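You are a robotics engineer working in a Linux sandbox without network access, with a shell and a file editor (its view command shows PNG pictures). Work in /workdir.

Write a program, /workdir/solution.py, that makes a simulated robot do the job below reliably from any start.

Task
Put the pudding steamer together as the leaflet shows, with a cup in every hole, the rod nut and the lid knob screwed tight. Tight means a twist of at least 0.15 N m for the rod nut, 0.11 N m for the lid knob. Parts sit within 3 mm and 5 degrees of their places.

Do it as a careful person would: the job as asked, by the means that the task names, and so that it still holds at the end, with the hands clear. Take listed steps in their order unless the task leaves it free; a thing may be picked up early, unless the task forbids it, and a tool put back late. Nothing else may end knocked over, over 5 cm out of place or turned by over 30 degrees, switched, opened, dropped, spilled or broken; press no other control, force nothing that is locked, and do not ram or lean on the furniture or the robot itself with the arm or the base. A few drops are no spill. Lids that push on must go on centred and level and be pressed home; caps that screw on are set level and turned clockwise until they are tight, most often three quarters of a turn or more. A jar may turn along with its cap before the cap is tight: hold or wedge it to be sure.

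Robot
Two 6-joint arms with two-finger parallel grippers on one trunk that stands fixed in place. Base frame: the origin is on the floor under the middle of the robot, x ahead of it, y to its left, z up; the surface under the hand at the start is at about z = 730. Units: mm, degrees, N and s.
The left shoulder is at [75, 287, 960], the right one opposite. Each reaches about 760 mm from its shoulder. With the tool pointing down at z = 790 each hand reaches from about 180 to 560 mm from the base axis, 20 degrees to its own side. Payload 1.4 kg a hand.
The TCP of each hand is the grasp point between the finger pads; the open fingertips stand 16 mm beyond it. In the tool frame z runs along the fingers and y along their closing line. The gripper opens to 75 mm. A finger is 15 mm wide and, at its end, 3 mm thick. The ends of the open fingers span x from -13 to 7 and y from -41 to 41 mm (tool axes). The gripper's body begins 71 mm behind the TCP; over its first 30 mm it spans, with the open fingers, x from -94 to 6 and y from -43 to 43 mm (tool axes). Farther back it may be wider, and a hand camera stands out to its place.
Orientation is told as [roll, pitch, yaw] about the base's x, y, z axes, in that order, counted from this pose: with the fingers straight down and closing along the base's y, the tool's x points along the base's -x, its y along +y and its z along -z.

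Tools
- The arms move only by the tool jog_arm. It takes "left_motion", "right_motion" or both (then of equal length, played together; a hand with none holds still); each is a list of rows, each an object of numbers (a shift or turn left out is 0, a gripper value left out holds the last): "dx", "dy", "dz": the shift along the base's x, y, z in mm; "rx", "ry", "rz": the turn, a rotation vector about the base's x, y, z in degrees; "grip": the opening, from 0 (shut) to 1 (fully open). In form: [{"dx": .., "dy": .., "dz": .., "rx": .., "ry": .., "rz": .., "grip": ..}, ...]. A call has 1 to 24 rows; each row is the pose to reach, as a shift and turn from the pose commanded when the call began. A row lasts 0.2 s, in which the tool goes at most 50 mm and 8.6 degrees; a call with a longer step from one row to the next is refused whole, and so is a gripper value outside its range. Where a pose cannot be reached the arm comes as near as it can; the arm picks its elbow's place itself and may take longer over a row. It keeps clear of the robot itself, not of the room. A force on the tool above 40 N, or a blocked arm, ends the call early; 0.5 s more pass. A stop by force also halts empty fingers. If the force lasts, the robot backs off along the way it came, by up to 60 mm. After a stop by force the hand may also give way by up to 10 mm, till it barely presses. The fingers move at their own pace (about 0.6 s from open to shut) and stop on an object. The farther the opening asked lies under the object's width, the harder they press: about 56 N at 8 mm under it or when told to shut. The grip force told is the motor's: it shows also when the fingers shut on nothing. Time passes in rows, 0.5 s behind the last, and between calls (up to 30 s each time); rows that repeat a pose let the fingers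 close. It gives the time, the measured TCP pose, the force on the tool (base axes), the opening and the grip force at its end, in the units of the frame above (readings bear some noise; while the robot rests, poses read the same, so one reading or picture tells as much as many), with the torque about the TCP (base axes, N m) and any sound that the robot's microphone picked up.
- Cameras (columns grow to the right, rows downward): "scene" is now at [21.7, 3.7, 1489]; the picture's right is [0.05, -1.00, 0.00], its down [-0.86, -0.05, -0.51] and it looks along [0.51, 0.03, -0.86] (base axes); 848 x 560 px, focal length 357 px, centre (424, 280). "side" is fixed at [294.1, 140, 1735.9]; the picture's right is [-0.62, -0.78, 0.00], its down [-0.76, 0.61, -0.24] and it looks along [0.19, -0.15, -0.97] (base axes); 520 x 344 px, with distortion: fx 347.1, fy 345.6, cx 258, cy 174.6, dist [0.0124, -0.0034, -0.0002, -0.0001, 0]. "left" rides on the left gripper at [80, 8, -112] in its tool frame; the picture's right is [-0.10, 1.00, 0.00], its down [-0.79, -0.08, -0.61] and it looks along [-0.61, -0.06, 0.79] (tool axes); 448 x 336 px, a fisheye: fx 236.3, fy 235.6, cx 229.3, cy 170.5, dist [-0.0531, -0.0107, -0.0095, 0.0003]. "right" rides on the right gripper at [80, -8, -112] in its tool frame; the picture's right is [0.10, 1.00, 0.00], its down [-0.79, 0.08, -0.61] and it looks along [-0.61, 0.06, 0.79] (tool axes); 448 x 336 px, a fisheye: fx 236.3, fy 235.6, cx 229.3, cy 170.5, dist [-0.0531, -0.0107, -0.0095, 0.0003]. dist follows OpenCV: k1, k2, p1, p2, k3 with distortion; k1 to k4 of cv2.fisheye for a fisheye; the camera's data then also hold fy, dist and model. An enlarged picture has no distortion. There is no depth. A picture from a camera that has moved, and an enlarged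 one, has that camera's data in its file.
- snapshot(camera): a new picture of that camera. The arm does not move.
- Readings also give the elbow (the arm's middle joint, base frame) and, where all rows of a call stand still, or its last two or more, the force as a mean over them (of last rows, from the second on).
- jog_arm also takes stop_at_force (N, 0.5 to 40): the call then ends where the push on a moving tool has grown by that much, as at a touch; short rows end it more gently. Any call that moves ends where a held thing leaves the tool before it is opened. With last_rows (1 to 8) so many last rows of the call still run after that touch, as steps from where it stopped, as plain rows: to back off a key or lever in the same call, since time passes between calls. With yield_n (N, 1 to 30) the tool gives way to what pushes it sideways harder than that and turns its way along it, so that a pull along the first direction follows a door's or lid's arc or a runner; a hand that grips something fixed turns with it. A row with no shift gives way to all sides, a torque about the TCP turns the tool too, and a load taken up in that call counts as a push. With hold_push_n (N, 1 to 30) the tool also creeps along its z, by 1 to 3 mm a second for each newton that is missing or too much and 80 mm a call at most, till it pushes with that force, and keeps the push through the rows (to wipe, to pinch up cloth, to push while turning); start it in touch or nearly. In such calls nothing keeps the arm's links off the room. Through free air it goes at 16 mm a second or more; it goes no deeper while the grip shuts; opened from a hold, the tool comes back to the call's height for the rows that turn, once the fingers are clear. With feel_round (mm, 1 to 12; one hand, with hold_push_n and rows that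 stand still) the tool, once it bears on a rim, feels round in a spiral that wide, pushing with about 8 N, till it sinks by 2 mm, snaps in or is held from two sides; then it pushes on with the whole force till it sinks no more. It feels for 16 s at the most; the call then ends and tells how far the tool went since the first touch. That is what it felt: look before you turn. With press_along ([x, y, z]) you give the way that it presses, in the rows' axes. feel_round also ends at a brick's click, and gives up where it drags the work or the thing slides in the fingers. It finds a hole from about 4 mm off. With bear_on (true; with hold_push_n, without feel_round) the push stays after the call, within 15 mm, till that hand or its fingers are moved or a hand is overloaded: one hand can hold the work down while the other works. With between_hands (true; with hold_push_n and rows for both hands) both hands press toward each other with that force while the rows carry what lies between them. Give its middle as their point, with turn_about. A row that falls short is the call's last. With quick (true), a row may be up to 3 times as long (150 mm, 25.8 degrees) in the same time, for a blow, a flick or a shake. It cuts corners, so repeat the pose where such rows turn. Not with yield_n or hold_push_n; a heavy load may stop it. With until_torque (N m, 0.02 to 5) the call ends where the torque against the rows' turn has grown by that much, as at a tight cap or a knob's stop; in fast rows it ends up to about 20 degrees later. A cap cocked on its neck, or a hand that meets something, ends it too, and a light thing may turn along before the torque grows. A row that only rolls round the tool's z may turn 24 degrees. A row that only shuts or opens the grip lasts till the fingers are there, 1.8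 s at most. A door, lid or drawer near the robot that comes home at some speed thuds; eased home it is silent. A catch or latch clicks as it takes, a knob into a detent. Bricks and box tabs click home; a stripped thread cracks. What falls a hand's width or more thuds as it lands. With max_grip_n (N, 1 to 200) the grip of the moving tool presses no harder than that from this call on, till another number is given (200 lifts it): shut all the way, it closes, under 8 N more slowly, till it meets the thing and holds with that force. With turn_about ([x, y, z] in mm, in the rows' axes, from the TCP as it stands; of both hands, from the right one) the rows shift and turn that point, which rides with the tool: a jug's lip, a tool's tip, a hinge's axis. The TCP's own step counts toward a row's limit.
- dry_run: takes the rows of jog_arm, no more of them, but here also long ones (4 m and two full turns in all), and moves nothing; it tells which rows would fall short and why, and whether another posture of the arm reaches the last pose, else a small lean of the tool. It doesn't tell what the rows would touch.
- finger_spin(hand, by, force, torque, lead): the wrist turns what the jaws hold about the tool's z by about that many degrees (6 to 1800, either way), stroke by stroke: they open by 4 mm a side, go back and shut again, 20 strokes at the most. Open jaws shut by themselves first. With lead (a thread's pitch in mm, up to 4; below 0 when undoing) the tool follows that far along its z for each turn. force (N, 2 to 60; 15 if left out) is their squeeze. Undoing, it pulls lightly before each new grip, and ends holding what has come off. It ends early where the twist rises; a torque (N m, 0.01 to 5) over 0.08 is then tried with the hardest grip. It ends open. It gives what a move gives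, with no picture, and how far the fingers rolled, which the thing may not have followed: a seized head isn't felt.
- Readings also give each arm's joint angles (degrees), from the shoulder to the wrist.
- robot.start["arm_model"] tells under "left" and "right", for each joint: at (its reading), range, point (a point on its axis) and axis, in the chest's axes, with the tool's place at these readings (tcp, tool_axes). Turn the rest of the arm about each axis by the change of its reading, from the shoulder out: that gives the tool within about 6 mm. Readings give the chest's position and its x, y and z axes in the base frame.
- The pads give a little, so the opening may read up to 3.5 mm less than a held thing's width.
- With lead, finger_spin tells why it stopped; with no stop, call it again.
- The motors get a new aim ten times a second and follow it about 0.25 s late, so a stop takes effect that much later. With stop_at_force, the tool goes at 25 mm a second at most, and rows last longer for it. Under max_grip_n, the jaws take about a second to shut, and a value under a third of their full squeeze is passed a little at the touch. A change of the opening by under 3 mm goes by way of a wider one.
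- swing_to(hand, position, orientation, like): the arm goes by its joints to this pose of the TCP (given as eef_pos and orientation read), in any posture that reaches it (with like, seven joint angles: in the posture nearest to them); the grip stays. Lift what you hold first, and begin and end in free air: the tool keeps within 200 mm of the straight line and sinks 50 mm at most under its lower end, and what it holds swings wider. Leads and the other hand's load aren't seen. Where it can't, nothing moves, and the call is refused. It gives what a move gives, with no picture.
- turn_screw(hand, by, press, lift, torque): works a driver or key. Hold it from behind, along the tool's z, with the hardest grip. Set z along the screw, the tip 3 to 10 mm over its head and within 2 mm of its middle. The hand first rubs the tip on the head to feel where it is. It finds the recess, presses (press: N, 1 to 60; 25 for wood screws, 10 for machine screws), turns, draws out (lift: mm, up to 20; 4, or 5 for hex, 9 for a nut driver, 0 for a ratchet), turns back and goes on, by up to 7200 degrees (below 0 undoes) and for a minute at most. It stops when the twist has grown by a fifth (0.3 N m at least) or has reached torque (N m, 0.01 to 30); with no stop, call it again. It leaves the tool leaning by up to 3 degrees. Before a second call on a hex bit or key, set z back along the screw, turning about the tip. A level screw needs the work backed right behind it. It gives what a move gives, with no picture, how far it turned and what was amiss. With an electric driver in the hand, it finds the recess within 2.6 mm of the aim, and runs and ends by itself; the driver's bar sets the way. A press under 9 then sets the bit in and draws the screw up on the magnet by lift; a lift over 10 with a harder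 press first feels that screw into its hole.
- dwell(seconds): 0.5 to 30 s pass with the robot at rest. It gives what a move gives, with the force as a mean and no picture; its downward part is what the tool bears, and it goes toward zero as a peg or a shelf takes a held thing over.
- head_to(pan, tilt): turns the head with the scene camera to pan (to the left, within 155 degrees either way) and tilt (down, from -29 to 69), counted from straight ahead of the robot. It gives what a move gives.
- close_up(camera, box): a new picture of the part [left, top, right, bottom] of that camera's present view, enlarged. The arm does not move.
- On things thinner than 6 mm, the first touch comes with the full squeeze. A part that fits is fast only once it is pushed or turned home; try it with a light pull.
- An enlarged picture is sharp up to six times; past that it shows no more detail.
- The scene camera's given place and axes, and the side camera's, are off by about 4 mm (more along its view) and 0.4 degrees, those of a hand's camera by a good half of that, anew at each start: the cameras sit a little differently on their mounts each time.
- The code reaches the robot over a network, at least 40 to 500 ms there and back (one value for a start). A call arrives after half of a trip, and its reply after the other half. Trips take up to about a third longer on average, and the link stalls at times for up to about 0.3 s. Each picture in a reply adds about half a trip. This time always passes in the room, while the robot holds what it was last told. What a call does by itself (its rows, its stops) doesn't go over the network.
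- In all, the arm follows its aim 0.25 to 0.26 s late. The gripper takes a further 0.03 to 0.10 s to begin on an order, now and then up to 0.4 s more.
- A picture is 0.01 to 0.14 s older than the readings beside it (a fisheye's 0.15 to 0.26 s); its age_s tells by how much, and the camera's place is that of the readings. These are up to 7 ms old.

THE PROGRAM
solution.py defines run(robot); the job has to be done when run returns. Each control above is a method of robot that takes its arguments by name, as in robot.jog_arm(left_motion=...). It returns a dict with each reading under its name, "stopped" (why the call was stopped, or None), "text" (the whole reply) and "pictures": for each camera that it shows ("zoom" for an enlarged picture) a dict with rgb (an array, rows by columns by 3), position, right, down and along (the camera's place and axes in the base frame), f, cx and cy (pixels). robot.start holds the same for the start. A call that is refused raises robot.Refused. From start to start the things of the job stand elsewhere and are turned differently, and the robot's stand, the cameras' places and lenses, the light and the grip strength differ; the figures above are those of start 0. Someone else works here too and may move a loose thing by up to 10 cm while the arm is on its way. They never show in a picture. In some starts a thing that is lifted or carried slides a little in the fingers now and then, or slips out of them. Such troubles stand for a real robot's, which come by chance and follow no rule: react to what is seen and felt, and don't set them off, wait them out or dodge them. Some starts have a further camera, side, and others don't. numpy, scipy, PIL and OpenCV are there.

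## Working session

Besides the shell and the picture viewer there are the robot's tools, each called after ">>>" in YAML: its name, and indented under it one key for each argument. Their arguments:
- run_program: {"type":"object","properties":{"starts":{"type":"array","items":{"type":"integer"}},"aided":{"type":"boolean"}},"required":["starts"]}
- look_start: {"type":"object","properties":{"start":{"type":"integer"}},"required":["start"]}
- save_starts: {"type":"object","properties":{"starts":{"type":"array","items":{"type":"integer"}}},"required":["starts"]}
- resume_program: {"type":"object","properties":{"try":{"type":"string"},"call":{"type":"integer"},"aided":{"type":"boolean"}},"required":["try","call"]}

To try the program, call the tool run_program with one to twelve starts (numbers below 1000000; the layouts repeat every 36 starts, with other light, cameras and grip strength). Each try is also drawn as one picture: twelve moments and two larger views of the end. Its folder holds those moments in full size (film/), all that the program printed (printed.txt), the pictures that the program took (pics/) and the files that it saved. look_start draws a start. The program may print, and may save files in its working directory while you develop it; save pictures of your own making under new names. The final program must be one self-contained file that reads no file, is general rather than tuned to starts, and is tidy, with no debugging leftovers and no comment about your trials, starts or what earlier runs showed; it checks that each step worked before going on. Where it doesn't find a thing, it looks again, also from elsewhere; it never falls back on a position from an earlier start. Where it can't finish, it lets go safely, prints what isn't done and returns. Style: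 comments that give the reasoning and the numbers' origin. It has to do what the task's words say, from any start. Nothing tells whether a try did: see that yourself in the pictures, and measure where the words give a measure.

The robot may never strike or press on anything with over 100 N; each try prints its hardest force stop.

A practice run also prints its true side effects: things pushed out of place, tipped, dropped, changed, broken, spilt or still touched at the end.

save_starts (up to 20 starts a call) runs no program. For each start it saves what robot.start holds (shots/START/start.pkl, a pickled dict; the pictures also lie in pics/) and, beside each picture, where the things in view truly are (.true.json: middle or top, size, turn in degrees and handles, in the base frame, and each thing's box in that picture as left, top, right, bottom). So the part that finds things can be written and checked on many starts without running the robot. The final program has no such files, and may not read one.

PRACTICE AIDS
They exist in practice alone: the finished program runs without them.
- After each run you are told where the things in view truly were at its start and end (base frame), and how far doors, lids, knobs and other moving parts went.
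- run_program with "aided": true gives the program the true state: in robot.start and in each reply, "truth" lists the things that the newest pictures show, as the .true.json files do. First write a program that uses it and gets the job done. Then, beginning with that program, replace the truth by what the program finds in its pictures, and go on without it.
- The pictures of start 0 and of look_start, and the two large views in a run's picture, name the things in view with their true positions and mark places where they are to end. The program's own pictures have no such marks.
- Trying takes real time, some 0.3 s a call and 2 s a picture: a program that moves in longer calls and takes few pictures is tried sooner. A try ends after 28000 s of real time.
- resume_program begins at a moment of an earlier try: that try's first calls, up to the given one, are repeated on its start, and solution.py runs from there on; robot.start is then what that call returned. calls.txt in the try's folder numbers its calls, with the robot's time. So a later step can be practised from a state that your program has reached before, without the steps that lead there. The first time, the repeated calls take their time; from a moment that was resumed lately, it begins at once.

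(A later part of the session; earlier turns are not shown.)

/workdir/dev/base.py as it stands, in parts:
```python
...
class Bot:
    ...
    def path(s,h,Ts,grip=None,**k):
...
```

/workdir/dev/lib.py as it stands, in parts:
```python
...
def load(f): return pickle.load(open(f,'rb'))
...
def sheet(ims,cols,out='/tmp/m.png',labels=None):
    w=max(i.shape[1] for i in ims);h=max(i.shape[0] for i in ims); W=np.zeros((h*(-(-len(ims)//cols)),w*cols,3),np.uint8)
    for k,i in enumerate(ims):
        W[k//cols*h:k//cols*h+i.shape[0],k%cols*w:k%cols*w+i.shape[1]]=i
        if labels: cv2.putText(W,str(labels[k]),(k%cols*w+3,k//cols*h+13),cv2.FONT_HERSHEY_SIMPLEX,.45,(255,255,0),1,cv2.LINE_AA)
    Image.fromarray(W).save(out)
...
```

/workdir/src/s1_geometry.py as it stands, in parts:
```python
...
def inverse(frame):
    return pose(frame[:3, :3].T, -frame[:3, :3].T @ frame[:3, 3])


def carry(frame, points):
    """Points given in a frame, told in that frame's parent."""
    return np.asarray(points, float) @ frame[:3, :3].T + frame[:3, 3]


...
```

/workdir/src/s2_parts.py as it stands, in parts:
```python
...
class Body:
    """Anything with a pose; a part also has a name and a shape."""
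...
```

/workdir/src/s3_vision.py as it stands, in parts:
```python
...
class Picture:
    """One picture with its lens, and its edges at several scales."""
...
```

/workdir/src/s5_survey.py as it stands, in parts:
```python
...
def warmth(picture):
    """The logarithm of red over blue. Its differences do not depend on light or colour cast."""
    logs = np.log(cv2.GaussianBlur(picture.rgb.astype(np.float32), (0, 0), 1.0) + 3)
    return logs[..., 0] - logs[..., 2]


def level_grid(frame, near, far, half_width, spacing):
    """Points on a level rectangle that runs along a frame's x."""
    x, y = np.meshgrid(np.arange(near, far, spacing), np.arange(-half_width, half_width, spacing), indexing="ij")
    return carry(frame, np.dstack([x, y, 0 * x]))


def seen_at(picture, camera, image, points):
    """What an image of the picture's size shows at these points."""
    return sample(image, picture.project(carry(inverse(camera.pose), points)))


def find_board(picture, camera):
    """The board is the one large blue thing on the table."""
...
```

>>> run_program:
  starts: [36,37,39,40,44,46,48,50,51,52,53,55]
  aided: true

```text
start 36: the program ran to its end; ended at 8 s after 8 calls; force stops 0; side effects: none; picture: runs/028_start36/film.png
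truly, at the start (base frame, mm): steamer pan middle [621.0, -61.0, 765.0], turned 178.0 degrees; footed tier middle [423.0, -10.0, 788.0], turned -90.0 degrees; spacer tube middle [430.0, -191.0, 762.0], turned -92.0 degrees; flat tier middle [562.0, -254.0, 750.0], turned -173.0 degrees; pudding cup middle [372.0, 271.0, 758.0], turned -7.0 degrees; pudding cup middle [349.0, 188.0, 758.0], turned 81.0 degrees; pudding cup middle [382.0, 101.0, 758.0], turned 90.0 degrees; pudding cup middle [463.0, 263.0, 758.0], turned 90.0 degrees; pudding cup middle [463.0, 182.0, 758.0], turned 90.0 degrees; pudding cup middle [463.0, 101.0, 758.0], turned 90.0 degrees; domed lid middle [603.0, 194.0, 791.0], turned -103.0 degrees; rod nut middle [319.0, -340.0, 739.0], turned 82.0 degrees; lid knob middle [676.0, -188.0, 756.0], turned -136.0 degrees; green t-shirt middle [486.0, 440.0, 760.0], its own corners (two of the hem, then the upper outer ends) [[507.0, 485.0, 736.0], [473.0, 433.0, 761.0], [575.0, 529.0, 736.0], [403.0, 470.0, 735.0]], the middle of its top edge [583.0, 360.0, 737.0], 20% lying open; steamer board middle [515.0, -20.0, 741.0], turned -90.0 degrees; folded maroon t-shirt middle [535.0, -473.0, 761.0], turned -89.0 degrees
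truly, at the end (base frame, mm): steamer pan middle [621.0, -61.0, 765.0], turned 178.0 degrees; footed tier middle [423.0, -10.0, 788.0], turned -90.0 degrees; spacer tube middle [430.0, -191.0, 762.0], turned -92.0 degrees; flat tier middle [562.0, -254.0, 750.0], turned -173.0 degrees; pudding cup middle [372.0, 271.0, 758.0], turned -7.0 degrees; pudding cup middle [349.0, 188.0, 758.0], turned 81.0 degrees; pudding cup middle [382.0, 101.0, 758.0], turned 90.0 degrees; pudding cup middle [463.0, 263.0, 758.0], turned 90.0 degrees; pudding cup middle [463.0, 182.0, 758.0], turned 90.0 degrees; pudding cup middle [463.0, 101.0, 758.0], turned 90.0 degrees; domed lid middle [603.0, 194.0, 791.0], turned -103.0 degrees; rod nut middle [319.0, -340.0, 739.0], turned 82.0 degrees; lid knob middle [676.0, -188.0, 756.0], turned -136.0 degrees; green t-shirt middle [486.0, 440.0, 760.0], its own corners (two of the hem, then the upper outer ends) [[507.0, 485.0, 736.0], [473.0, 433.0, 761.0], [575.0, 529.0, 736.0], [403.0, 470.0, 735.0]], the middle of its top edge [583.0, 360.0, 737.0], 20% lying open; folded maroon t-shirt middle [535.0, -473.0, 761.0], turned -89.0 degrees; folded grey t-shirt middle [543.0, -468.0, 740.0], turned -91.0 degrees

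start 37: the program ran to its end; ended at 9 s after 8 calls; force stops 0; side effects: none; picture: runs/028_start37/film.png
truly, at the start (base frame, mm): steamer pan middle [590.0, -70.0, 765.0], turned -90.0 degrees; footed tier middle [368.0, -82.0, 784.0], turned 111.0 degrees; spacer tube middle [393.0, -262.0, 762.0], turned -87.0 degrees; flat tier middle [611.0, -279.0, 750.0], turned 115.0 degrees; pudding cup middle [365.0, 220.0, 758.0], turned -130.0 degrees; pudding cup middle [325.0, 133.0, 751.0], turned -45.0 degrees; pudding cup middle [382.0, 51.0, 758.0], turned 90.0 degrees; pudding cup middle [463.0, 213.0, 758.0], turned 90.0 degrees; pudding cup middle [463.0, 132.0, 758.0], turned 90.0 degrees; pudding cup middle [463.0, 51.0, 758.0], turned 90.0 degrees; domed lid middle [595.0, 152.0, 791.0], turned 90.0 degrees; rod nut middle [351.0, -423.0, 739.0], turned 151.0 degrees; lid knob middle [477.0, -244.0, 756.0], turned -112.0 degrees; green t-shirt middle [486.0, 390.0, 760.0], its own corners (two of the hem, then the upper outer ends) [[507.0, 435.0, 736.0], [473.0, 383.0, 761.0], [575.0, 479.0, 736.0], [403.0, 420.0, 735.0]], the middle of its top edge [583.0, 310.0, 737.0], 20% lying open; steamer board middle [515.0, -70.0, 741.0], turned -90.0 degrees; wash tray middle [612.0, 390.0, 755.0], turned -90.0 degrees
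truly, at the end (base frame, mm): steamer pan middle [590.0, -70.0, 765.0], turned -90.0 degrees; footed tier middle [368.0, -82.0, 784.0], turned 111.0 degrees; spacer tube middle [393.0, -262.0, 762.0], turned -87.0 degrees; flat tier middle [611.0, -279.0, 750.0], turned 115.0 degrees; pudding cup middle [365.0, 220.0, 758.0], turned -130.0 degrees; pudding cup middle [325.0, 133.0, 751.0], turned -45.0 degrees; pudding cup middle [382.0, 51.0, 758.0], turned 90.0 degrees; pudding cup middle [463.0, 213.0, 758.0], turned 90.0 degrees; pudding cup middle [463.0, 132.0, 758.0], turned 90.0 degrees; pudding cup middle [463.0, 51.0, 758.0], turned 90.0 degrees; domed lid middle [595.0, 152.0, 791.0], turned 90.0 degrees; rod nut middle [351.0, -423.0, 739.0], turned 151.0 degrees; lid knob middle [477.0, -244.0, 756.0], turned -112.0 degrees; green t-shirt middle [486.0, 390.0, 760.0], its own corners (two of the hem, then the upper outer ends) [[507.0, 435.0, 736.0], [473.0, 383.0, 761.0], [575.0, 479.0, 736.0], [403.0, 420.0, 735.0]], the middle of its top edge [583.0, 310.0, 737.0], 20% lying open; folded maroon t-shirt middle [535.0, -523.0, 761.0], turned -89.0 degrees; folded grey t-shirt middle [543.0, -518.0, 740.0], turned -91.0 degrees

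start 39: the program ran to its end; ended at 10 s after 8 calls; force stops 0; side effects: none; picture: runs/028_start39/film.png
truly, at the start (base frame, mm): steamer pan middle [490.0, -70.0, 765.0], turned -90.0 degrees; footed tier middle [298.0, -94.0, 788.0], turned 26.0 degrees; spacer tube middle [229.0, 94.0, 750.0], turned 30.0 degrees; flat tier middle [531.0, -287.0, 750.0], turned -120.0 degrees; pudding cup middle [219.0, 228.0, 751.0], turned 142.0 degrees; pudding cup middle [285.0, 164.0, 758.0], turned -13.0 degrees; pudding cup middle [282.0, 51.0, 758.0], turned 90.0 degrees; pudding cup middle [363.0, 213.0, 758.0], turned 90.0 degrees; pudding cup middle [363.0, 132.0, 758.0], turned 90.0 degrees; pudding cup middle [363.0, 51.0, 758.0], turned 90.0 degrees; domed lid middle [495.0, 152.0, 791.0], turned 90.0 degrees; rod nut middle [222.0, -222.0, 739.0], turned -48.0 degrees; lid knob middle [382.0, -329.0, 756.0], turned -135.0 degrees; steamer board middle [415.0, -70.0, 741.0], turned -90.0 degrees; folded maroon t-shirt middle [435.0, -523.0, 761.0], turned -89.0 degrees; folded grey t-shirt middle [443.0, -518.0, 740.0], turned -91.0 degrees
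truly, at the end (base frame, mm): steamer pan middle [490.0, -70.0, 765.0], turned -90.0 degrees; footed tier middle [298.0, -94.0, 788.0], turned 26.0 degrees; spacer tube middle [229.0, 94.0, 750.0], turned 30.0 degrees; flat tier middle [531.0, -287.0, 750.0], turned -120.0 degrees; pudding cup middle [219.0, 228.0, 751.0], turned 142.0 degrees; pudding cup middle [285.0, 164.0, 758.0], turned -13.0 degrees; pudding cup middle [282.0, 51.0, 758.0], turned 90.0 degrees; pudding cup middle [363.0, 213.0, 758.0], turned 90.0 degrees; pudding cup middle [363.0, 132.0, 758.0], turned 90.0 degrees; pudding cup middle [363.0, 51.0, 758.0], turned 90.0 degrees; domed lid middle [495.0, 152.0, 791.0], turned 90.0 degrees; rod nut middle [222.0, -222.0, 739.0], turned -48.0 degrees; lid knob middle [382.0, -329.0, 756.0], turned -135.0 degrees; green t-shirt middle [386.0, 390.0, 760.0], its own corners (two of the hem, then the upper outer ends) [[407.0, 435.0, 736.0], [373.0, 383.0, 761.0], [475.0, 479.0, 736.0], [303.0, 420.0, 735.0]], the middle of its top edge [483.0, 310.0, 737.0], 20% lying open; folded maroon t-shirt middle [435.0, -523.0, 761.0], turned -89.0 degrees; folded grey t-shirt middle [443.0, -518.0, 740.0], turned -91.0 degrees

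start 40: the program ran to its end; ended at 9 s after 10 calls; force stops 0; side effects: none; picture: runs/028_start40/film.png
truly, at the start (base frame, mm): steamer pan middle [540.0, -20.0, 765.0], turned -90.0 degrees; footed tier middle [373.0, -10.0, 788.0], turned -90.0 degrees; spacer tube middle [328.0, -250.0, 762.0], turned -97.0 degrees; flat tier middle [538.0, -258.0, 750.0], turned -94.0 degrees; pudding cup middle [276.0, 273.0, 751.0], turned 108.0 degrees; pudding cup middle [332.0, 182.0, 758.0], turned 90.0 degrees; pudding cup middle [332.0, 101.0, 758.0], turned 90.0 degrees; pudding cup middle [413.0, 263.0, 758.0], turned 90.0 degrees; pudding cup middle [413.0, 182.0, 758.0], turned 90.0 degrees; pudding cup middle [413.0, 101.0, 758.0], turned 90.0 degrees; domed lid middle [545.0, 202.0, 791.0], turned 90.0 degrees; rod nut middle [420.0, -142.0, 751.0], turned -105.0 degrees; lid knob middle [342.0, -110.0, 756.0], turned -173.0 degrees; steamer board middle [465.0, -20.0, 741.0], turned -90.0 degrees; folded maroon t-shirt middle [485.0, -473.0, 761.0], turned -89.0 degrees; folded grey t-shirt middle [493.0, -468.0, 740.0], turned -91.0 degrees
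truly, at the end (base frame, mm): steamer pan middle [540.0, -20.0, 765.0], turned -90.0 degrees; footed tier middle [373.0, -10.0, 788.0], turned -90.0 degrees; spacer tube middle [328.0, -250.0, 762.0], turned -97.0 degrees; flat tier middle [538.0, -258.0, 750.0], turned -94.0 degrees; pudding cup middle [276.0, 273.0, 751.0], turned 108.0 degrees; pudding cup middle [332.0, 182.0, 758.0], turned 90.0 degrees; pudding cup middle [332.0, 101.0, 758.0], turned 90.0 degrees; pudding cup middle [413.0, 263.0, 758.0], turned 90.0 degrees; pudding cup middle [413.0, 182.0, 758.0], turned 90.0 degrees; pudding cup middle [413.0, 101.0, 758.0], turned 90.0 degrees; domed lid middle [545.0, 202.0, 791.0], turned 90.0 degrees; rod nut middle [420.0, -142.0, 751.0], turned -105.0 degrees; lid knob middle [342.0, -110.0, 756.0], turned -173.0 degrees; green t-shirt middle [436.0, 440.0, 760.0], its own corners (two of the hem, then the upper outer ends) [[457.0, 485.0, 736.0], [423.0, 433.0, 761.0], [525.0, 529.0, 736.0], [353.0, 470.0, 735.0]], the middle of its top edge [533.0, 360.0, 737.0], 20% lying open; folded maroon t-shirt middle [485.0, -473.0, 761.0], turned -89.0 degrees; folded grey t-shirt middle [493.0, -468.0, 740.0], turned -91.0 degrees

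start 44: the program ran to its end; ended at 9 s after 8 calls; force stops 0; side effects: none; picture: runs/028_start44/film.png
truly, at the start (base frame, mm): steamer pan middle [693.0, 38.0, 765.0], turned -90.0 degrees; footed tier middle [514.0, 4.0, 788.0], turned -87.0 degrees; spacer tube middle [566.0, -232.0, 762.0], turned -101.0 degrees; flat tier middle [694.0, -184.0, 750.0], turned -90.0 degrees; pudding cup middle [483.0, 319.0, 758.0], turned 90.0 degrees; pudding cup middle [417.0, 245.0, 751.0], turned -139.0 degrees; pudding cup middle [454.0, 150.0, 758.0], turned -175.0 degrees; pudding cup middle [564.0, 320.0, 758.0], turned 90.0 degrees; pudding cup middle [564.0, 239.0, 758.0], turned 90.0 degrees; pudding cup middle [530.0, 158.0, 758.0], turned -13.0 degrees; domed lid middle [696.0, 260.0, 791.0], turned 90.0 degrees; rod nut middle [456.0, -222.0, 751.0], turned 55.0 degrees; lid knob middle [429.0, -116.0, 744.0], turned -160.0 degrees; green t-shirt middle [586.0, 490.0, 760.0], its own corners (two of the hem, then the upper outer ends) [[607.0, 535.0, 736.0], [572.0, 483.0, 761.0], [675.0, 579.0, 736.0], [503.0, 520.0, 735.0]], the middle of its top edge [683.0, 410.0, 737.0], 20% lying open; folded maroon t-shirt middle [635.0, -423.0, 761.0], turned -89.0 degrees
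truly, at the end (base frame, mm): steamer pan middle [693.0, 38.0, 765.0], turned -90.0 degrees; footed tier middle [514.0, 4.0, 788.0], turned -87.0 degrees; spacer tube middle [566.0, -232.0, 762.0], turned -101.0 degrees; flat tier middle [694.0, -184.0, 750.0], turned -90.0 degrees; pudding cup middle [483.0, 319.0, 758.0], turned 90.0 degrees; pudding cup middle [417.0, 245.0, 751.0], turned -139.0 degrees; pudding cup middle [454.0, 150.0, 758.0], turned -175.0 degrees; pudding cup middle [564.0, 320.0, 758.0], turned 90.0 degrees; pudding cup middle [564.0, 239.0, 758.0], turned 90.0 degrees; pudding cup middle [530.0, 158.0, 758.0], turned -13.0 degrees; domed lid middle [696.0, 260.0, 791.0], turned 90.0 degrees; rod nut middle [456.0, -222.0, 751.0], turned 55.0 degrees; lid knob middle [429.0, -116.0, 744.0], turned -160.0 degrees; green t-shirt middle [586.0, 490.0, 760.0], its own corners (two of the hem, then the upper outer ends) [[607.0, 535.0, 736.0], [572.0, 483.0, 761.0], [675.0, 579.0, 736.0], [503.0, 520.0, 735.0]], the middle of its top edge [683.0, 410.0, 737.0], 20% lying open

start 46: the program ran to its end; ended at 13 s after 10 calls; force stops 0; side effects: none; picture: runs/028_start46/film.png
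truly, at the start (base frame, mm): steamer pan middle [490.0, -120.0, 765.0], turned -90.0 degrees; footed tier middle [323.0, -110.0, 788.0], turned -90.0 degrees; spacer tube middle [322.0, -235.0, 762.0], turned 59.0 degrees; flat tier middle [490.0, -342.0, 750.0], turned -90.0 degrees; pudding cup middle [282.0, 163.0, 758.0], turned 90.0 degrees; pudding cup middle [282.0, 82.0, 758.0], turned 90.0 degrees; pudding cup middle [282.0, 1.0, 758.0], turned 90.0 degrees; pudding cup middle [344.0, 159.0, 758.0], turned -85.0 degrees; pudding cup middle [373.0, 90.0, 758.0], turned -179.0 degrees; pudding cup middle [363.0, 1.0, 758.0], turned 90.0 degrees; domed lid middle [501.0, 83.0, 791.0], turned -97.0 degrees; rod nut middle [217.0, -326.0, 742.0], turned 79.0 degrees; lid knob middle [225.0, -219.0, 744.0], turned -11.0 degrees; steamer board middle [415.0, -120.0, 741.0], turned -90.0 degrees; folded maroon t-shirt middle [435.0, -573.0, 761.0], turned -89.0 degrees; green t-shirt middle [386.0, 340.0, 760.0], its own corners (two of the hem, then the upper outer ends) [[407.0, 385.0, 736.0], [372.0, 333.0, 761.0], [475.0, 429.0, 736.0], [303.0, 370.0, 735.0]], the middle of its top edge [483.0, 260.0, 737.0], 20% lying open
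truly, at the end (base frame, mm): steamer pan middle [490.0, -120.0, 765.0], turned -90.0 degrees; footed tier middle [323.0, -110.0, 788.0], turned -90.0 degrees; spacer tube middle [322.0, -235.0, 762.0], turned 59.0 degrees; flat tier middle [490.0, -342.0, 750.0], turned -90.0 degrees; pudding cup middle [282.0, 163.0, 758.0], turned 90.0 degrees; pudding cup middle [282.0, 82.0, 758.0], turned 90.0 degrees; pudding cup middle [282.0, 1.0, 758.0], turned 90.0 degrees; pudding cup middle [344.0, 159.0, 758.0], turned -85.0 degrees; pudding cup middle [373.0, 90.0, 758.0], turned -179.0 degrees; pudding cup middle [363.0, 1.0, 758.0], turned 90.0 degrees; domed lid middle [501.0, 83.0, 791.0], turned -97.0 degrees; rod nut middle [217.0, -326.0, 742.0], turned 79.0 degrees; lid knob middle [225.0, -219.0, 744.0], turned -11.0 degrees; green t-shirt middle [386.0, 340.0, 760.0], its own corners (two of the hem, then the upper outer ends) [[407.0, 385.0, 736.0], [372.0, 333.0, 761.0], [475.0, 429.0, 736.0], [303.0, 370.0, 735.0]], the middle of its top edge [483.0, 260.0, 737.0], 20% lying open; folded maroon t-shirt middle [435.0, -573.0, 761.0], turned -89.0 degrees; folded grey t-shirt middle [444.0, -568.0, 740.0], turned -91.0 degrees

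start 48: the program ran to its end; ended at 8 s after 10 calls; force stops 0; side effects: none; picture: runs/028_start48/film.png
truly, at the start (base frame, mm): steamer pan middle [640.0, 30.0, 765.0], turned -90.0 degrees; footed tier middle [473.0, 40.0, 788.0], turned -90.0 degrees; spacer tube middle [613.0, -98.0, 762.0], turned -56.0 degrees; flat tier middle [640.0, -192.0, 750.0], turned -90.0 degrees; pudding cup middle [373.0, 317.0, 751.0], turned 127.0 degrees; pudding cup middle [462.0, 207.0, 758.0], turned 174.0 degrees; pudding cup middle [471.0, -88.0, 758.0], turned 43.0 degrees; pudding cup middle [480.0, 314.0, 758.0], turned -159.0 degrees; pudding cup middle [543.0, 207.0, 758.0], turned 98.0 degrees; pudding cup middle [376.0, -126.0, 751.0], turned -103.0 degrees; domed lid middle [687.0, 252.0, 791.0], turned -173.0 degrees; rod nut middle [508.0, -167.0, 751.0], turned -111.0 degrees; lid knob middle [513.0, -256.0, 756.0], turned -143.0 degrees; green t-shirt middle [536.0, 490.0, 760.0], its own corners (two of the hem, then the upper outer ends) [[557.0, 535.0, 736.0], [523.0, 483.0, 761.0], [625.0, 579.0, 736.0], [453.0, 520.0, 735.0]], the middle of its top edge [633.0, 410.0, 737.0], 20% lying open; folded maroon t-shirt middle [585.0, -423.0, 761.0], turned -89.0 degrees; folded grey t-shirt middle [593.0, -418.0, 740.0], turned -91.0 degrees
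truly, at the end (base frame, mm): steamer pan middle [640.0, 30.0, 765.0], turned -90.0 degrees; footed tier middle [473.0, 40.0, 788.0], turned -90.0 degrees; spacer tube middle [613.0, -98.0, 762.0], turned -56.0 degrees; flat tier middle [640.0, -192.0, 750.0], turned -90.0 degrees; pudding cup middle [373.0, 317.0, 751.0], turned 127.0 degrees; pudding cup middle [462.0, 207.0, 758.0], turned 174.0 degrees; pudding cup middle [471.0, -88.0, 758.0], turned 43.0 degrees; pudding cup middle [480.0, 314.0, 758.0], turned -159.0 degrees; pudding cup middle [543.0, 207.0, 758.0], turned 98.0 degrees; pudding cup middle [376.0, -126.0, 751.0], turned -103.0 degrees; domed lid middle [687.0, 252.0, 791.0], turned -173.0 degrees; rod nut middle [508.0, -167.0, 751.0], turned -111.0 degrees; lid knob middle [513.0, -256.0, 756.0], turned -143.0 degrees; green t-shirt middle [536.0, 490.0, 760.0], its own corners (two of the hem, then the upper outer ends) [[557.0, 535.0, 736.0], [523.0, 483.0, 761.0], [625.0, 579.0, 736.0], [453.0, 520.0, 735.0]], the middle of its top edge [633.0, 410.0, 737.0], 20% lying open; folded maroon t-shirt middle [585.0, -423.0, 761.0], turned -89.0 degrees; folded grey t-shirt middle [593.0, -418.0, 740.0], turned -91.0 degrees

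start 50: the program ran to its end; ended at 9 s after 8 calls; force stops 0; side effects: none; picture: runs/028_start50/film.png
truly, at the start (base frame, mm): steamer pan middle [590.0, 30.0, 765.0], turned -90.0 degrees; footed tier middle [423.0, 40.0, 788.0], turned -90.0 degrees; spacer tube middle [408.0, -140.0, 762.0], turned 118.0 degrees; flat tier middle [590.0, -192.0, 750.0], turned -90.0 degrees; pudding cup middle [348.0, 330.0, 758.0], turned 91.0 degrees; pudding cup middle [389.0, 258.0, 758.0], turned -61.0 degrees; pudding cup middle [324.0, 162.0, 751.0], turned 174.0 degrees; pudding cup middle [463.0, 313.0, 758.0], turned 90.0 degrees; pudding cup middle [463.0, 232.0, 758.0], turned 90.0 degrees; pudding cup middle [463.0, 151.0, 758.0], turned 90.0 degrees; domed lid middle [595.0, 252.0, 791.0], turned 90.0 degrees; rod nut middle [428.0, -202.0, 751.0], turned 137.0 degrees; lid knob middle [334.0, -236.0, 744.0], turned 106.0 degrees; steamer board middle [515.0, 30.0, 741.0], turned -90.0 degrees; green t-shirt middle [486.0, 490.0, 760.0], its own corners (two of the hem, then the upper outer ends) [[507.0, 535.0, 736.0], [473.0, 483.0, 761.0], [575.0, 579.0, 736.0], [403.0, 520.0, 735.0]], the middle of its top edge [583.0, 410.0, 737.0], 20% lying open; folded maroon t-shirt middle [535.0, -423.0, 761.0], turned -89.0 degrees
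truly, at the end (base frame, mm): steamer pan middle [590.0, 30.0, 765.0], turned -90.0 degrees; footed tier middle [423.0, 40.0, 788.0], turned -90.0 degrees; spacer tube middle [408.0, -140.0, 762.0], turned 118.0 degrees; flat tier middle [590.0, -192.0, 750.0], turned -90.0 degrees; pudding cup middle [348.0, 330.0, 758.0], turned 91.0 degrees; pudding cup middle [389.0, 258.0, 758.0], turned -61.0 degrees; pudding cup middle [324.0, 162.0, 751.0], turned 174.0 degrees; pudding cup middle [463.0, 313.0, 758.0], turned 90.0 degrees; pudding cup middle [463.0, 232.0, 758.0], turned 90.0 degrees; pudding cup middle [463.0, 151.0, 758.0], turned 90.0 degrees; domed lid middle [595.0, 252.0, 791.0], turned 90.0 degrees; rod nut middle [428.0, -202.0, 751.0], turned 137.0 degrees; lid knob middle [334.0, -236.0, 744.0], turned 106.0 degrees; green t-shirt middle [486.0, 490.0, 760.0], its own corners (two of the hem, then the upper outer ends) [[507.0, 535.0, 736.0], [473.0, 483.0, 761.0], [575.0, 579.0, 736.0], [403.0, 520.0, 735.0]], the middle of its top edge [583.0, 410.0, 737.0], 20% lying open; folded maroon t-shirt middle [535.0, -423.0, 761.0], turned -89.0 degrees; folded grey t-shirt middle [543.0, -418.0, 740.0], turned -91.0 degrees

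start 51: the program ran to its end; ended at 8 s after 8 calls; force stops 0; side effects: none; picture: runs/028_start51/film.png
truly, at the start (base frame, mm): steamer pan middle [577.0, -65.0, 765.0], turned -89.0 degrees; footed tier middle [410.0, -57.0, 788.0], turned -89.0 degrees; spacer tube middle [463.0, -230.0, 762.0], turned 35.0 degrees; flat tier middle [580.0, -287.0, 750.0], turned -89.0 degrees; pudding cup middle [365.0, 215.0, 758.0], turned 91.0 degrees; pudding cup middle [366.0, 134.0, 758.0], turned 91.0 degrees; pudding cup middle [367.0, 53.0, 758.0], turned 91.0 degrees; pudding cup middle [446.0, 216.0, 758.0], turned 91.0 degrees; pudding cup middle [447.0, 135.0, 758.0], turned 91.0 degrees; pudding cup middle [448.0, 54.0, 758.0], turned 91.0 degrees; domed lid middle [579.0, 157.0, 791.0], turned 91.0 degrees; rod nut middle [404.0, -334.0, 751.0], turned -121.0 degrees; lid knob middle [320.0, -212.0, 745.0], turned -115.0 degrees; green t-shirt middle [436.0, 390.0, 760.0], its own corners (two of the hem, then the upper outer ends) [[457.0, 435.0, 736.0], [423.0, 383.0, 761.0], [525.0, 479.0, 736.0], [353.0, 420.0, 735.0]], the middle of its top edge [533.0, 310.0, 737.0], 20% lying open; steamer board middle [502.0, -66.0, 741.0], turned -89.0 degrees; wash tray middle [562.0, 390.0, 755.0], turned -90.0 degrees
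truly, at the end (base frame, mm): steamer pan middle [577.0, -65.0, 765.0], turned -89.0 degrees; footed tier middle [410.0, -57.0, 788.0], turned -89.0 degrees; spacer tube middle [463.0, -230.0, 762.0], turned 35.0 degrees; flat tier middle [580.0, -287.0, 750.0], turned -89.0 degrees; pudding cup middle [365.0, 215.0, 758.0], turned 91.0 degrees; pudding cup middle [366.0, 134.0, 758.0], turned 91.0 degrees; pudding cup middle [367.0, 53.0, 758.0], turned 91.0 degrees; pudding cup middle [446.0, 216.0, 758.0], turned 91.0 degrees; pudding cup middle [447.0, 135.0, 758.0], turned 91.0 degrees; pudding cup middle [448.0, 54.0, 758.0], turned 91.0 degrees; domed lid middle [579.0, 157.0, 791.0], turned 91.0 degrees; rod nut middle [404.0, -334.0, 751.0], turned -121.0 degrees; lid knob middle [320.0, -212.0, 745.0], turned -115.0 degrees; green t-shirt middle [436.0, 390.0, 760.0], its own corners (two of the hem, then the upper outer ends) [[457.0, 435.0, 736.0], [423.0, 383.0, 761.0], [525.0, 479.0, 736.0], [353.0, 420.0, 735.0]], the middle of its top edge [533.0, 310.0, 737.0], 20% lying open; folded maroon t-shirt middle [485.0, -523.0, 761.0], turned -89.0 degrees; folded grey t-shirt middle [493.0, -518.0, 740.0], turned -91.0 degrees

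start 52: the program ran to its end; ended at 8 s after 8 calls; force stops 0; side effects: none; picture: runs/028_start52/film.png
truly, at the start (base frame, mm): steamer pan middle [659.0, -45.0, 765.0], turned 86.0 degrees; footed tier middle [473.0, -60.0, 788.0], turned -90.0 degrees; spacer tube middle [370.0, -257.0, 750.0], turned 163.0 degrees; flat tier middle [637.0, -252.0, 750.0], turned -91.0 degrees; pudding cup middle [377.0, 204.0, 751.0], turned -60.0 degrees; pudding cup middle [432.0, 132.0, 758.0], turned 90.0 degrees; pudding cup middle [368.0, 56.0, 751.0], turned 77.0 degrees; pudding cup middle [513.0, 213.0, 758.0], turned 90.0 degrees; pudding cup middle [513.0, 132.0, 758.0], turned 90.0 degrees; pudding cup middle [513.0, 51.0, 758.0], turned 90.0 degrees; domed lid middle [655.0, 160.0, 791.0], turned 92.0 degrees; rod nut middle [377.0, -112.0, 739.0], turned 165.0 degrees; lid knob middle [523.0, -304.0, 756.0], turned -14.0 degrees; green t-shirt middle [536.0, 390.0, 760.0], its own corners (two of the hem, then the upper outer ends) [[557.0, 435.0, 736.0], [522.0, 383.0, 761.0], [625.0, 479.0, 736.0], [453.0, 420.0, 735.0]], the middle of its top edge [633.0, 310.0, 737.0], 20% lying open; steamer board middle [565.0, -70.0, 741.0], turned -90.0 degrees
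truly, at the end (base frame, mm): steamer pan middle [659.0, -45.0, 765.0], turned 86.0 degrees; footed tier middle [473.0, -60.0, 788.0], turned -90.0 degrees; spacer tube middle [370.0, -257.0, 750.0], turned 163.0 degrees; flat tier middle [637.0, -252.0, 750.0], turned -91.0 degrees; pudding cup middle [377.0, 204.0, 751.0], turned -60.0 degrees; pudding cup middle [432.0, 132.0, 758.0], turned 90.0 degrees; pudding cup middle [368.0, 56.0, 751.0], turned 77.0 degrees; pudding cup middle [513.0, 213.0, 758.0], turned 90.0 degrees; pudding cup middle [513.0, 132.0, 758.0], turned 90.0 degrees; pudding cup middle [513.0, 51.0, 758.0], turned 90.0 degrees; domed lid middle [655.0, 160.0, 791.0], turned 92.0 degrees; rod nut middle [377.0, -112.0, 739.0], turned 165.0 degrees; lid knob middle [523.0, -304.0, 756.0], turned -14.0 degrees; green t-shirt middle [536.0, 390.0, 760.0], its own corners (two of the hem, then the upper outer ends) [[557.0, 435.0, 736.0], [522.0, 383.0, 761.0], [625.0, 479.0, 736.0], [453.0, 420.0, 735.0]], the middle of its top edge [633.0, 310.0, 737.0], 20% lying open; folded maroon t-shirt middle [585.0, -523.0, 761.0], turned -89.0 degrees

start 53: the program ran to its end; ended at 10 s after 10 calls; force stops 0; side effects: none; picture: runs/028_start53/film.png
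truly, at the start (base frame, mm): steamer pan middle [641.0, -126.0, 765.0], turned 92.0 degrees; footed tier middle [423.0, -110.0, 788.0], turned -90.0 degrees; spacer tube middle [373.0, -479.0, 750.0], turned -12.0 degrees; flat tier middle [590.0, -342.0, 750.0], turned -90.0 degrees; pudding cup middle [359.0, 180.0, 758.0], turned -66.0 degrees; pudding cup middle [356.0, 99.0, 758.0], turned -149.0 degrees; pudding cup middle [382.0, 1.0, 758.0], turned 90.0 degrees; pudding cup middle [442.0, 162.0, 758.0], turned -53.0 degrees; pudding cup middle [463.0, 82.0, 758.0], turned 90.0 degrees; pudding cup middle [323.0, -251.0, 751.0], turned 76.0 degrees; domed lid middle [595.0, 102.0, 791.0], turned 90.0 degrees; rod nut middle [475.0, -308.0, 751.0], turned 27.0 degrees; lid knob middle [401.0, -334.0, 756.0], turned -52.0 degrees; steamer board middle [515.0, -120.0, 741.0], turned -90.0 degrees; folded maroon t-shirt middle [535.0, -573.0, 761.0], turned -89.0 degrees; folded grey t-shirt middle [543.0, -568.0, 740.0], turned -91.0 degrees
truly, at the end (base frame, mm): steamer pan middle [641.0, -126.0, 765.0], turned 92.0 degrees; footed tier middle [423.0, -110.0, 788.0], turned -90.0 degrees; spacer tube middle [373.0, -479.0, 750.0], turned -12.0 degrees; flat tier middle [590.0, -342.0, 750.0], turned -90.0 degrees; pudding cup middle [359.0, 180.0, 758.0], turned -66.0 degrees; pudding cup middle [356.0, 99.0, 758.0], turned -149.0 degrees; pudding cup middle [382.0, 1.0, 758.0], turned 90.0 degrees; pudding cup middle [442.0, 162.0, 758.0], turned -53.0 degrees; pudding cup middle [463.0, 82.0, 758.0], turned 90.0 degrees; pudding cup middle [323.0, -251.0, 751.0], turned 76.0 degrees; domed lid middle [595.0, 102.0, 791.0], turned 90.0 degrees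; rod nut middle [475.0, -308.0, 751.0], turned 27.0 degrees; lid knob middle [401.0, -334.0, 756.0], turned -52.0 degrees; green t-shirt middle [486.0, 340.0, 760.0], its own corners (two of the hem, then the upper outer ends) [[507.0, 385.0, 736.0], [473.0, 333.0, 761.0], [575.0, 429.0, 736.0], [403.0, 370.0, 735.0]], the middle of its top edge [583.0, 260.0, 737.0], 20% lying open; folded maroon t-shirt middle [535.0, -573.0, 761.0], turned -89.0 degrees; folded grey t-shirt middle [543.0, -568.0, 740.0], turned -91.0 degrees

start 55: the program ran to its end; ended at 7 s after 8 calls; force stops 0; side effects: none; picture: runs/028_start55/film.png
truly, at the start (base frame, mm): steamer pan middle [590.0, -70.0, 765.0], turned -90.0 degrees; footed tier middle [404.0, -86.0, 788.0], turned -17.0 degrees; spacer tube middle [337.0, -352.0, 750.0], turned 109.0 degrees; flat tier middle [590.0, -292.0, 750.0], turned -90.0 degrees; pudding cup middle [313.0, 205.0, 751.0], turned 39.0 degrees; pudding cup middle [382.0, 132.0, 758.0], turned 90.0 degrees; pudding cup middle [382.0, 51.0, 758.0], turned 90.0 degrees; pudding cup middle [463.0, 213.0, 758.0], turned 90.0 degrees; pudding cup middle [478.0, 122.0, 758.0], turned -173.0 degrees; pudding cup middle [463.0, 51.0, 758.0], turned 90.0 degrees; domed lid middle [619.0, 151.0, 791.0], turned 169.0 degrees; rod nut middle [329.0, -403.0, 739.0], turned 92.0 degrees; lid knob middle [432.0, -211.0, 756.0], turned -111.0 degrees; green t-shirt middle [486.0, 390.0, 760.0], its own corners (two of the hem, then the upper outer ends) [[507.0, 435.0, 736.0], [473.0, 383.0, 761.0], [575.0, 479.0, 736.0], [403.0, 420.0, 735.0]], the middle of its top edge [583.0, 310.0, 737.0], 20% lying open; steamer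 board middle [515.0, -70.0, 741.0], turned -90.0 degrees; wash tray middle [612.0, 390.0, 755.0], turned -90.0 degrees
truly, at the end (base frame, mm): steamer pan middle [590.0, -70.0, 765.0], turned -90.0 degrees; footed tier middle [404.0, -86.0, 788.0], turned -17.0 degrees; spacer tube middle [337.0, -352.0, 750.0], turned 109.0 degrees; flat tier middle [590.0, -292.0, 750.0], turned -90.0 degrees; pudding cup middle [313.0, 205.0, 751.0], turned 39.0 degrees; pudding cup middle [382.0, 132.0, 758.0], turned 90.0 degrees; pudding cup middle [382.0, 51.0, 758.0], turned 90.0 degrees; pudding cup middle [463.0, 213.0, 758.0], turned 90.0 degrees; pudding cup middle [478.0, 122.0, 758.0], turned -173.0 degrees; pudding cup middle [463.0, 51.0, 758.0], turned 90.0 degrees; domed lid middle [619.0, 151.0, 791.0], turned 169.0 degrees; rod nut middle [329.0, -403.0, 739.0], turned 92.0 degrees; lid knob middle [432.0, -211.0, 756.0], turned -111.0 degrees; green t-shirt middle [486.0, 390.0, 760.0], its own corners (two of the hem, then the upper outer ends) [[507.0, 435.0, 736.0], [473.0, 383.0, 761.0], [575.0, 479.0, 736.0], [403.0, 420.0, 735.0]], the middle of its top edge [583.0, 310.0, 737.0], 20% lying open; folded maroon t-shirt middle [535.0, -523.0, 761.0], turned -89.0 degrees; folded grey t-shirt middle [543.0, -518.0, 740.0], turned -91.0 degrees
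```

```bash
cd /workdir/dev && cat > /tmp/t.py <<'E'
import sys; sys.path.insert(0,'/workdir/dev')
from lib import *
ims=[]
for k in (37,39,44,48,51,53):
    d=load(f'/workdir/runs/028_start{k}/survey.pkl'); w=Picture(d['wide']); m=Picture(d['mosaic']); cam=Body(w.pose); b=find_board(w,cam)
    g=level_grid(b.pose,-260,230,400,1.5)[::-1,::-1]; o=seen_at(m,cam,m.rgb,g); c=seen_at(m,cam,warmth(m),g); L=carry(inverse(b.pose),g)
    on=(abs(L[...,:2])<BOARD_HALF).all(-1); fr=(L[...,0]<-185)&(L[...,0]>-220)&(abs(L[...,1])<320); cb,cw=np.median(c[on]),np.median(c[fr]); t=(c-cb)/(cw-cb)
    print(k,m.rgb.shape,round(cb,2),round(cw-cb,2),np.median(o[on],0),np.median(o[fr],0))
    cl=np.zeros_like(o); cl[t<.2]=(0,0,120); cl[(t>=.2)&(t<.7)]=(220,220,220); cl[t>=.7]=(120,70,0); cl[t>1.5]=(255,255,0)
    ims+=[o,cl]
sheet([cv2.resize(i,None,fx=.85,fy=.85,interpolation=cv2.INTER_AREA) for i in ims],4)
E
rm -f /tmp/m.png; python /tmp/t.py
```

```text
37 (1120, 1696, 3) -0.41 0.85 [42. 56. 67.] [103.  89.  66.]
39 (1120, 1696, 3) -0.4 0.81 [42. 54. 67.] [60. 50. 38.]
44 (1120, 1696, 3) -0.31 0.86 [33. 41. 49.] [78. 61. 45.]
48 (1120, 2544, 3) -0.37 0.86 [38. 47. 58.] [100.  81.  61.]
51 (1120, 1696, 3) -0.36 0.87 [39. 50. 59.] [95. 77. 55.]
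53 (1120, 2544, 3) -0.31 0.86 [45. 56. 65.] [110.  88.  62.]
```

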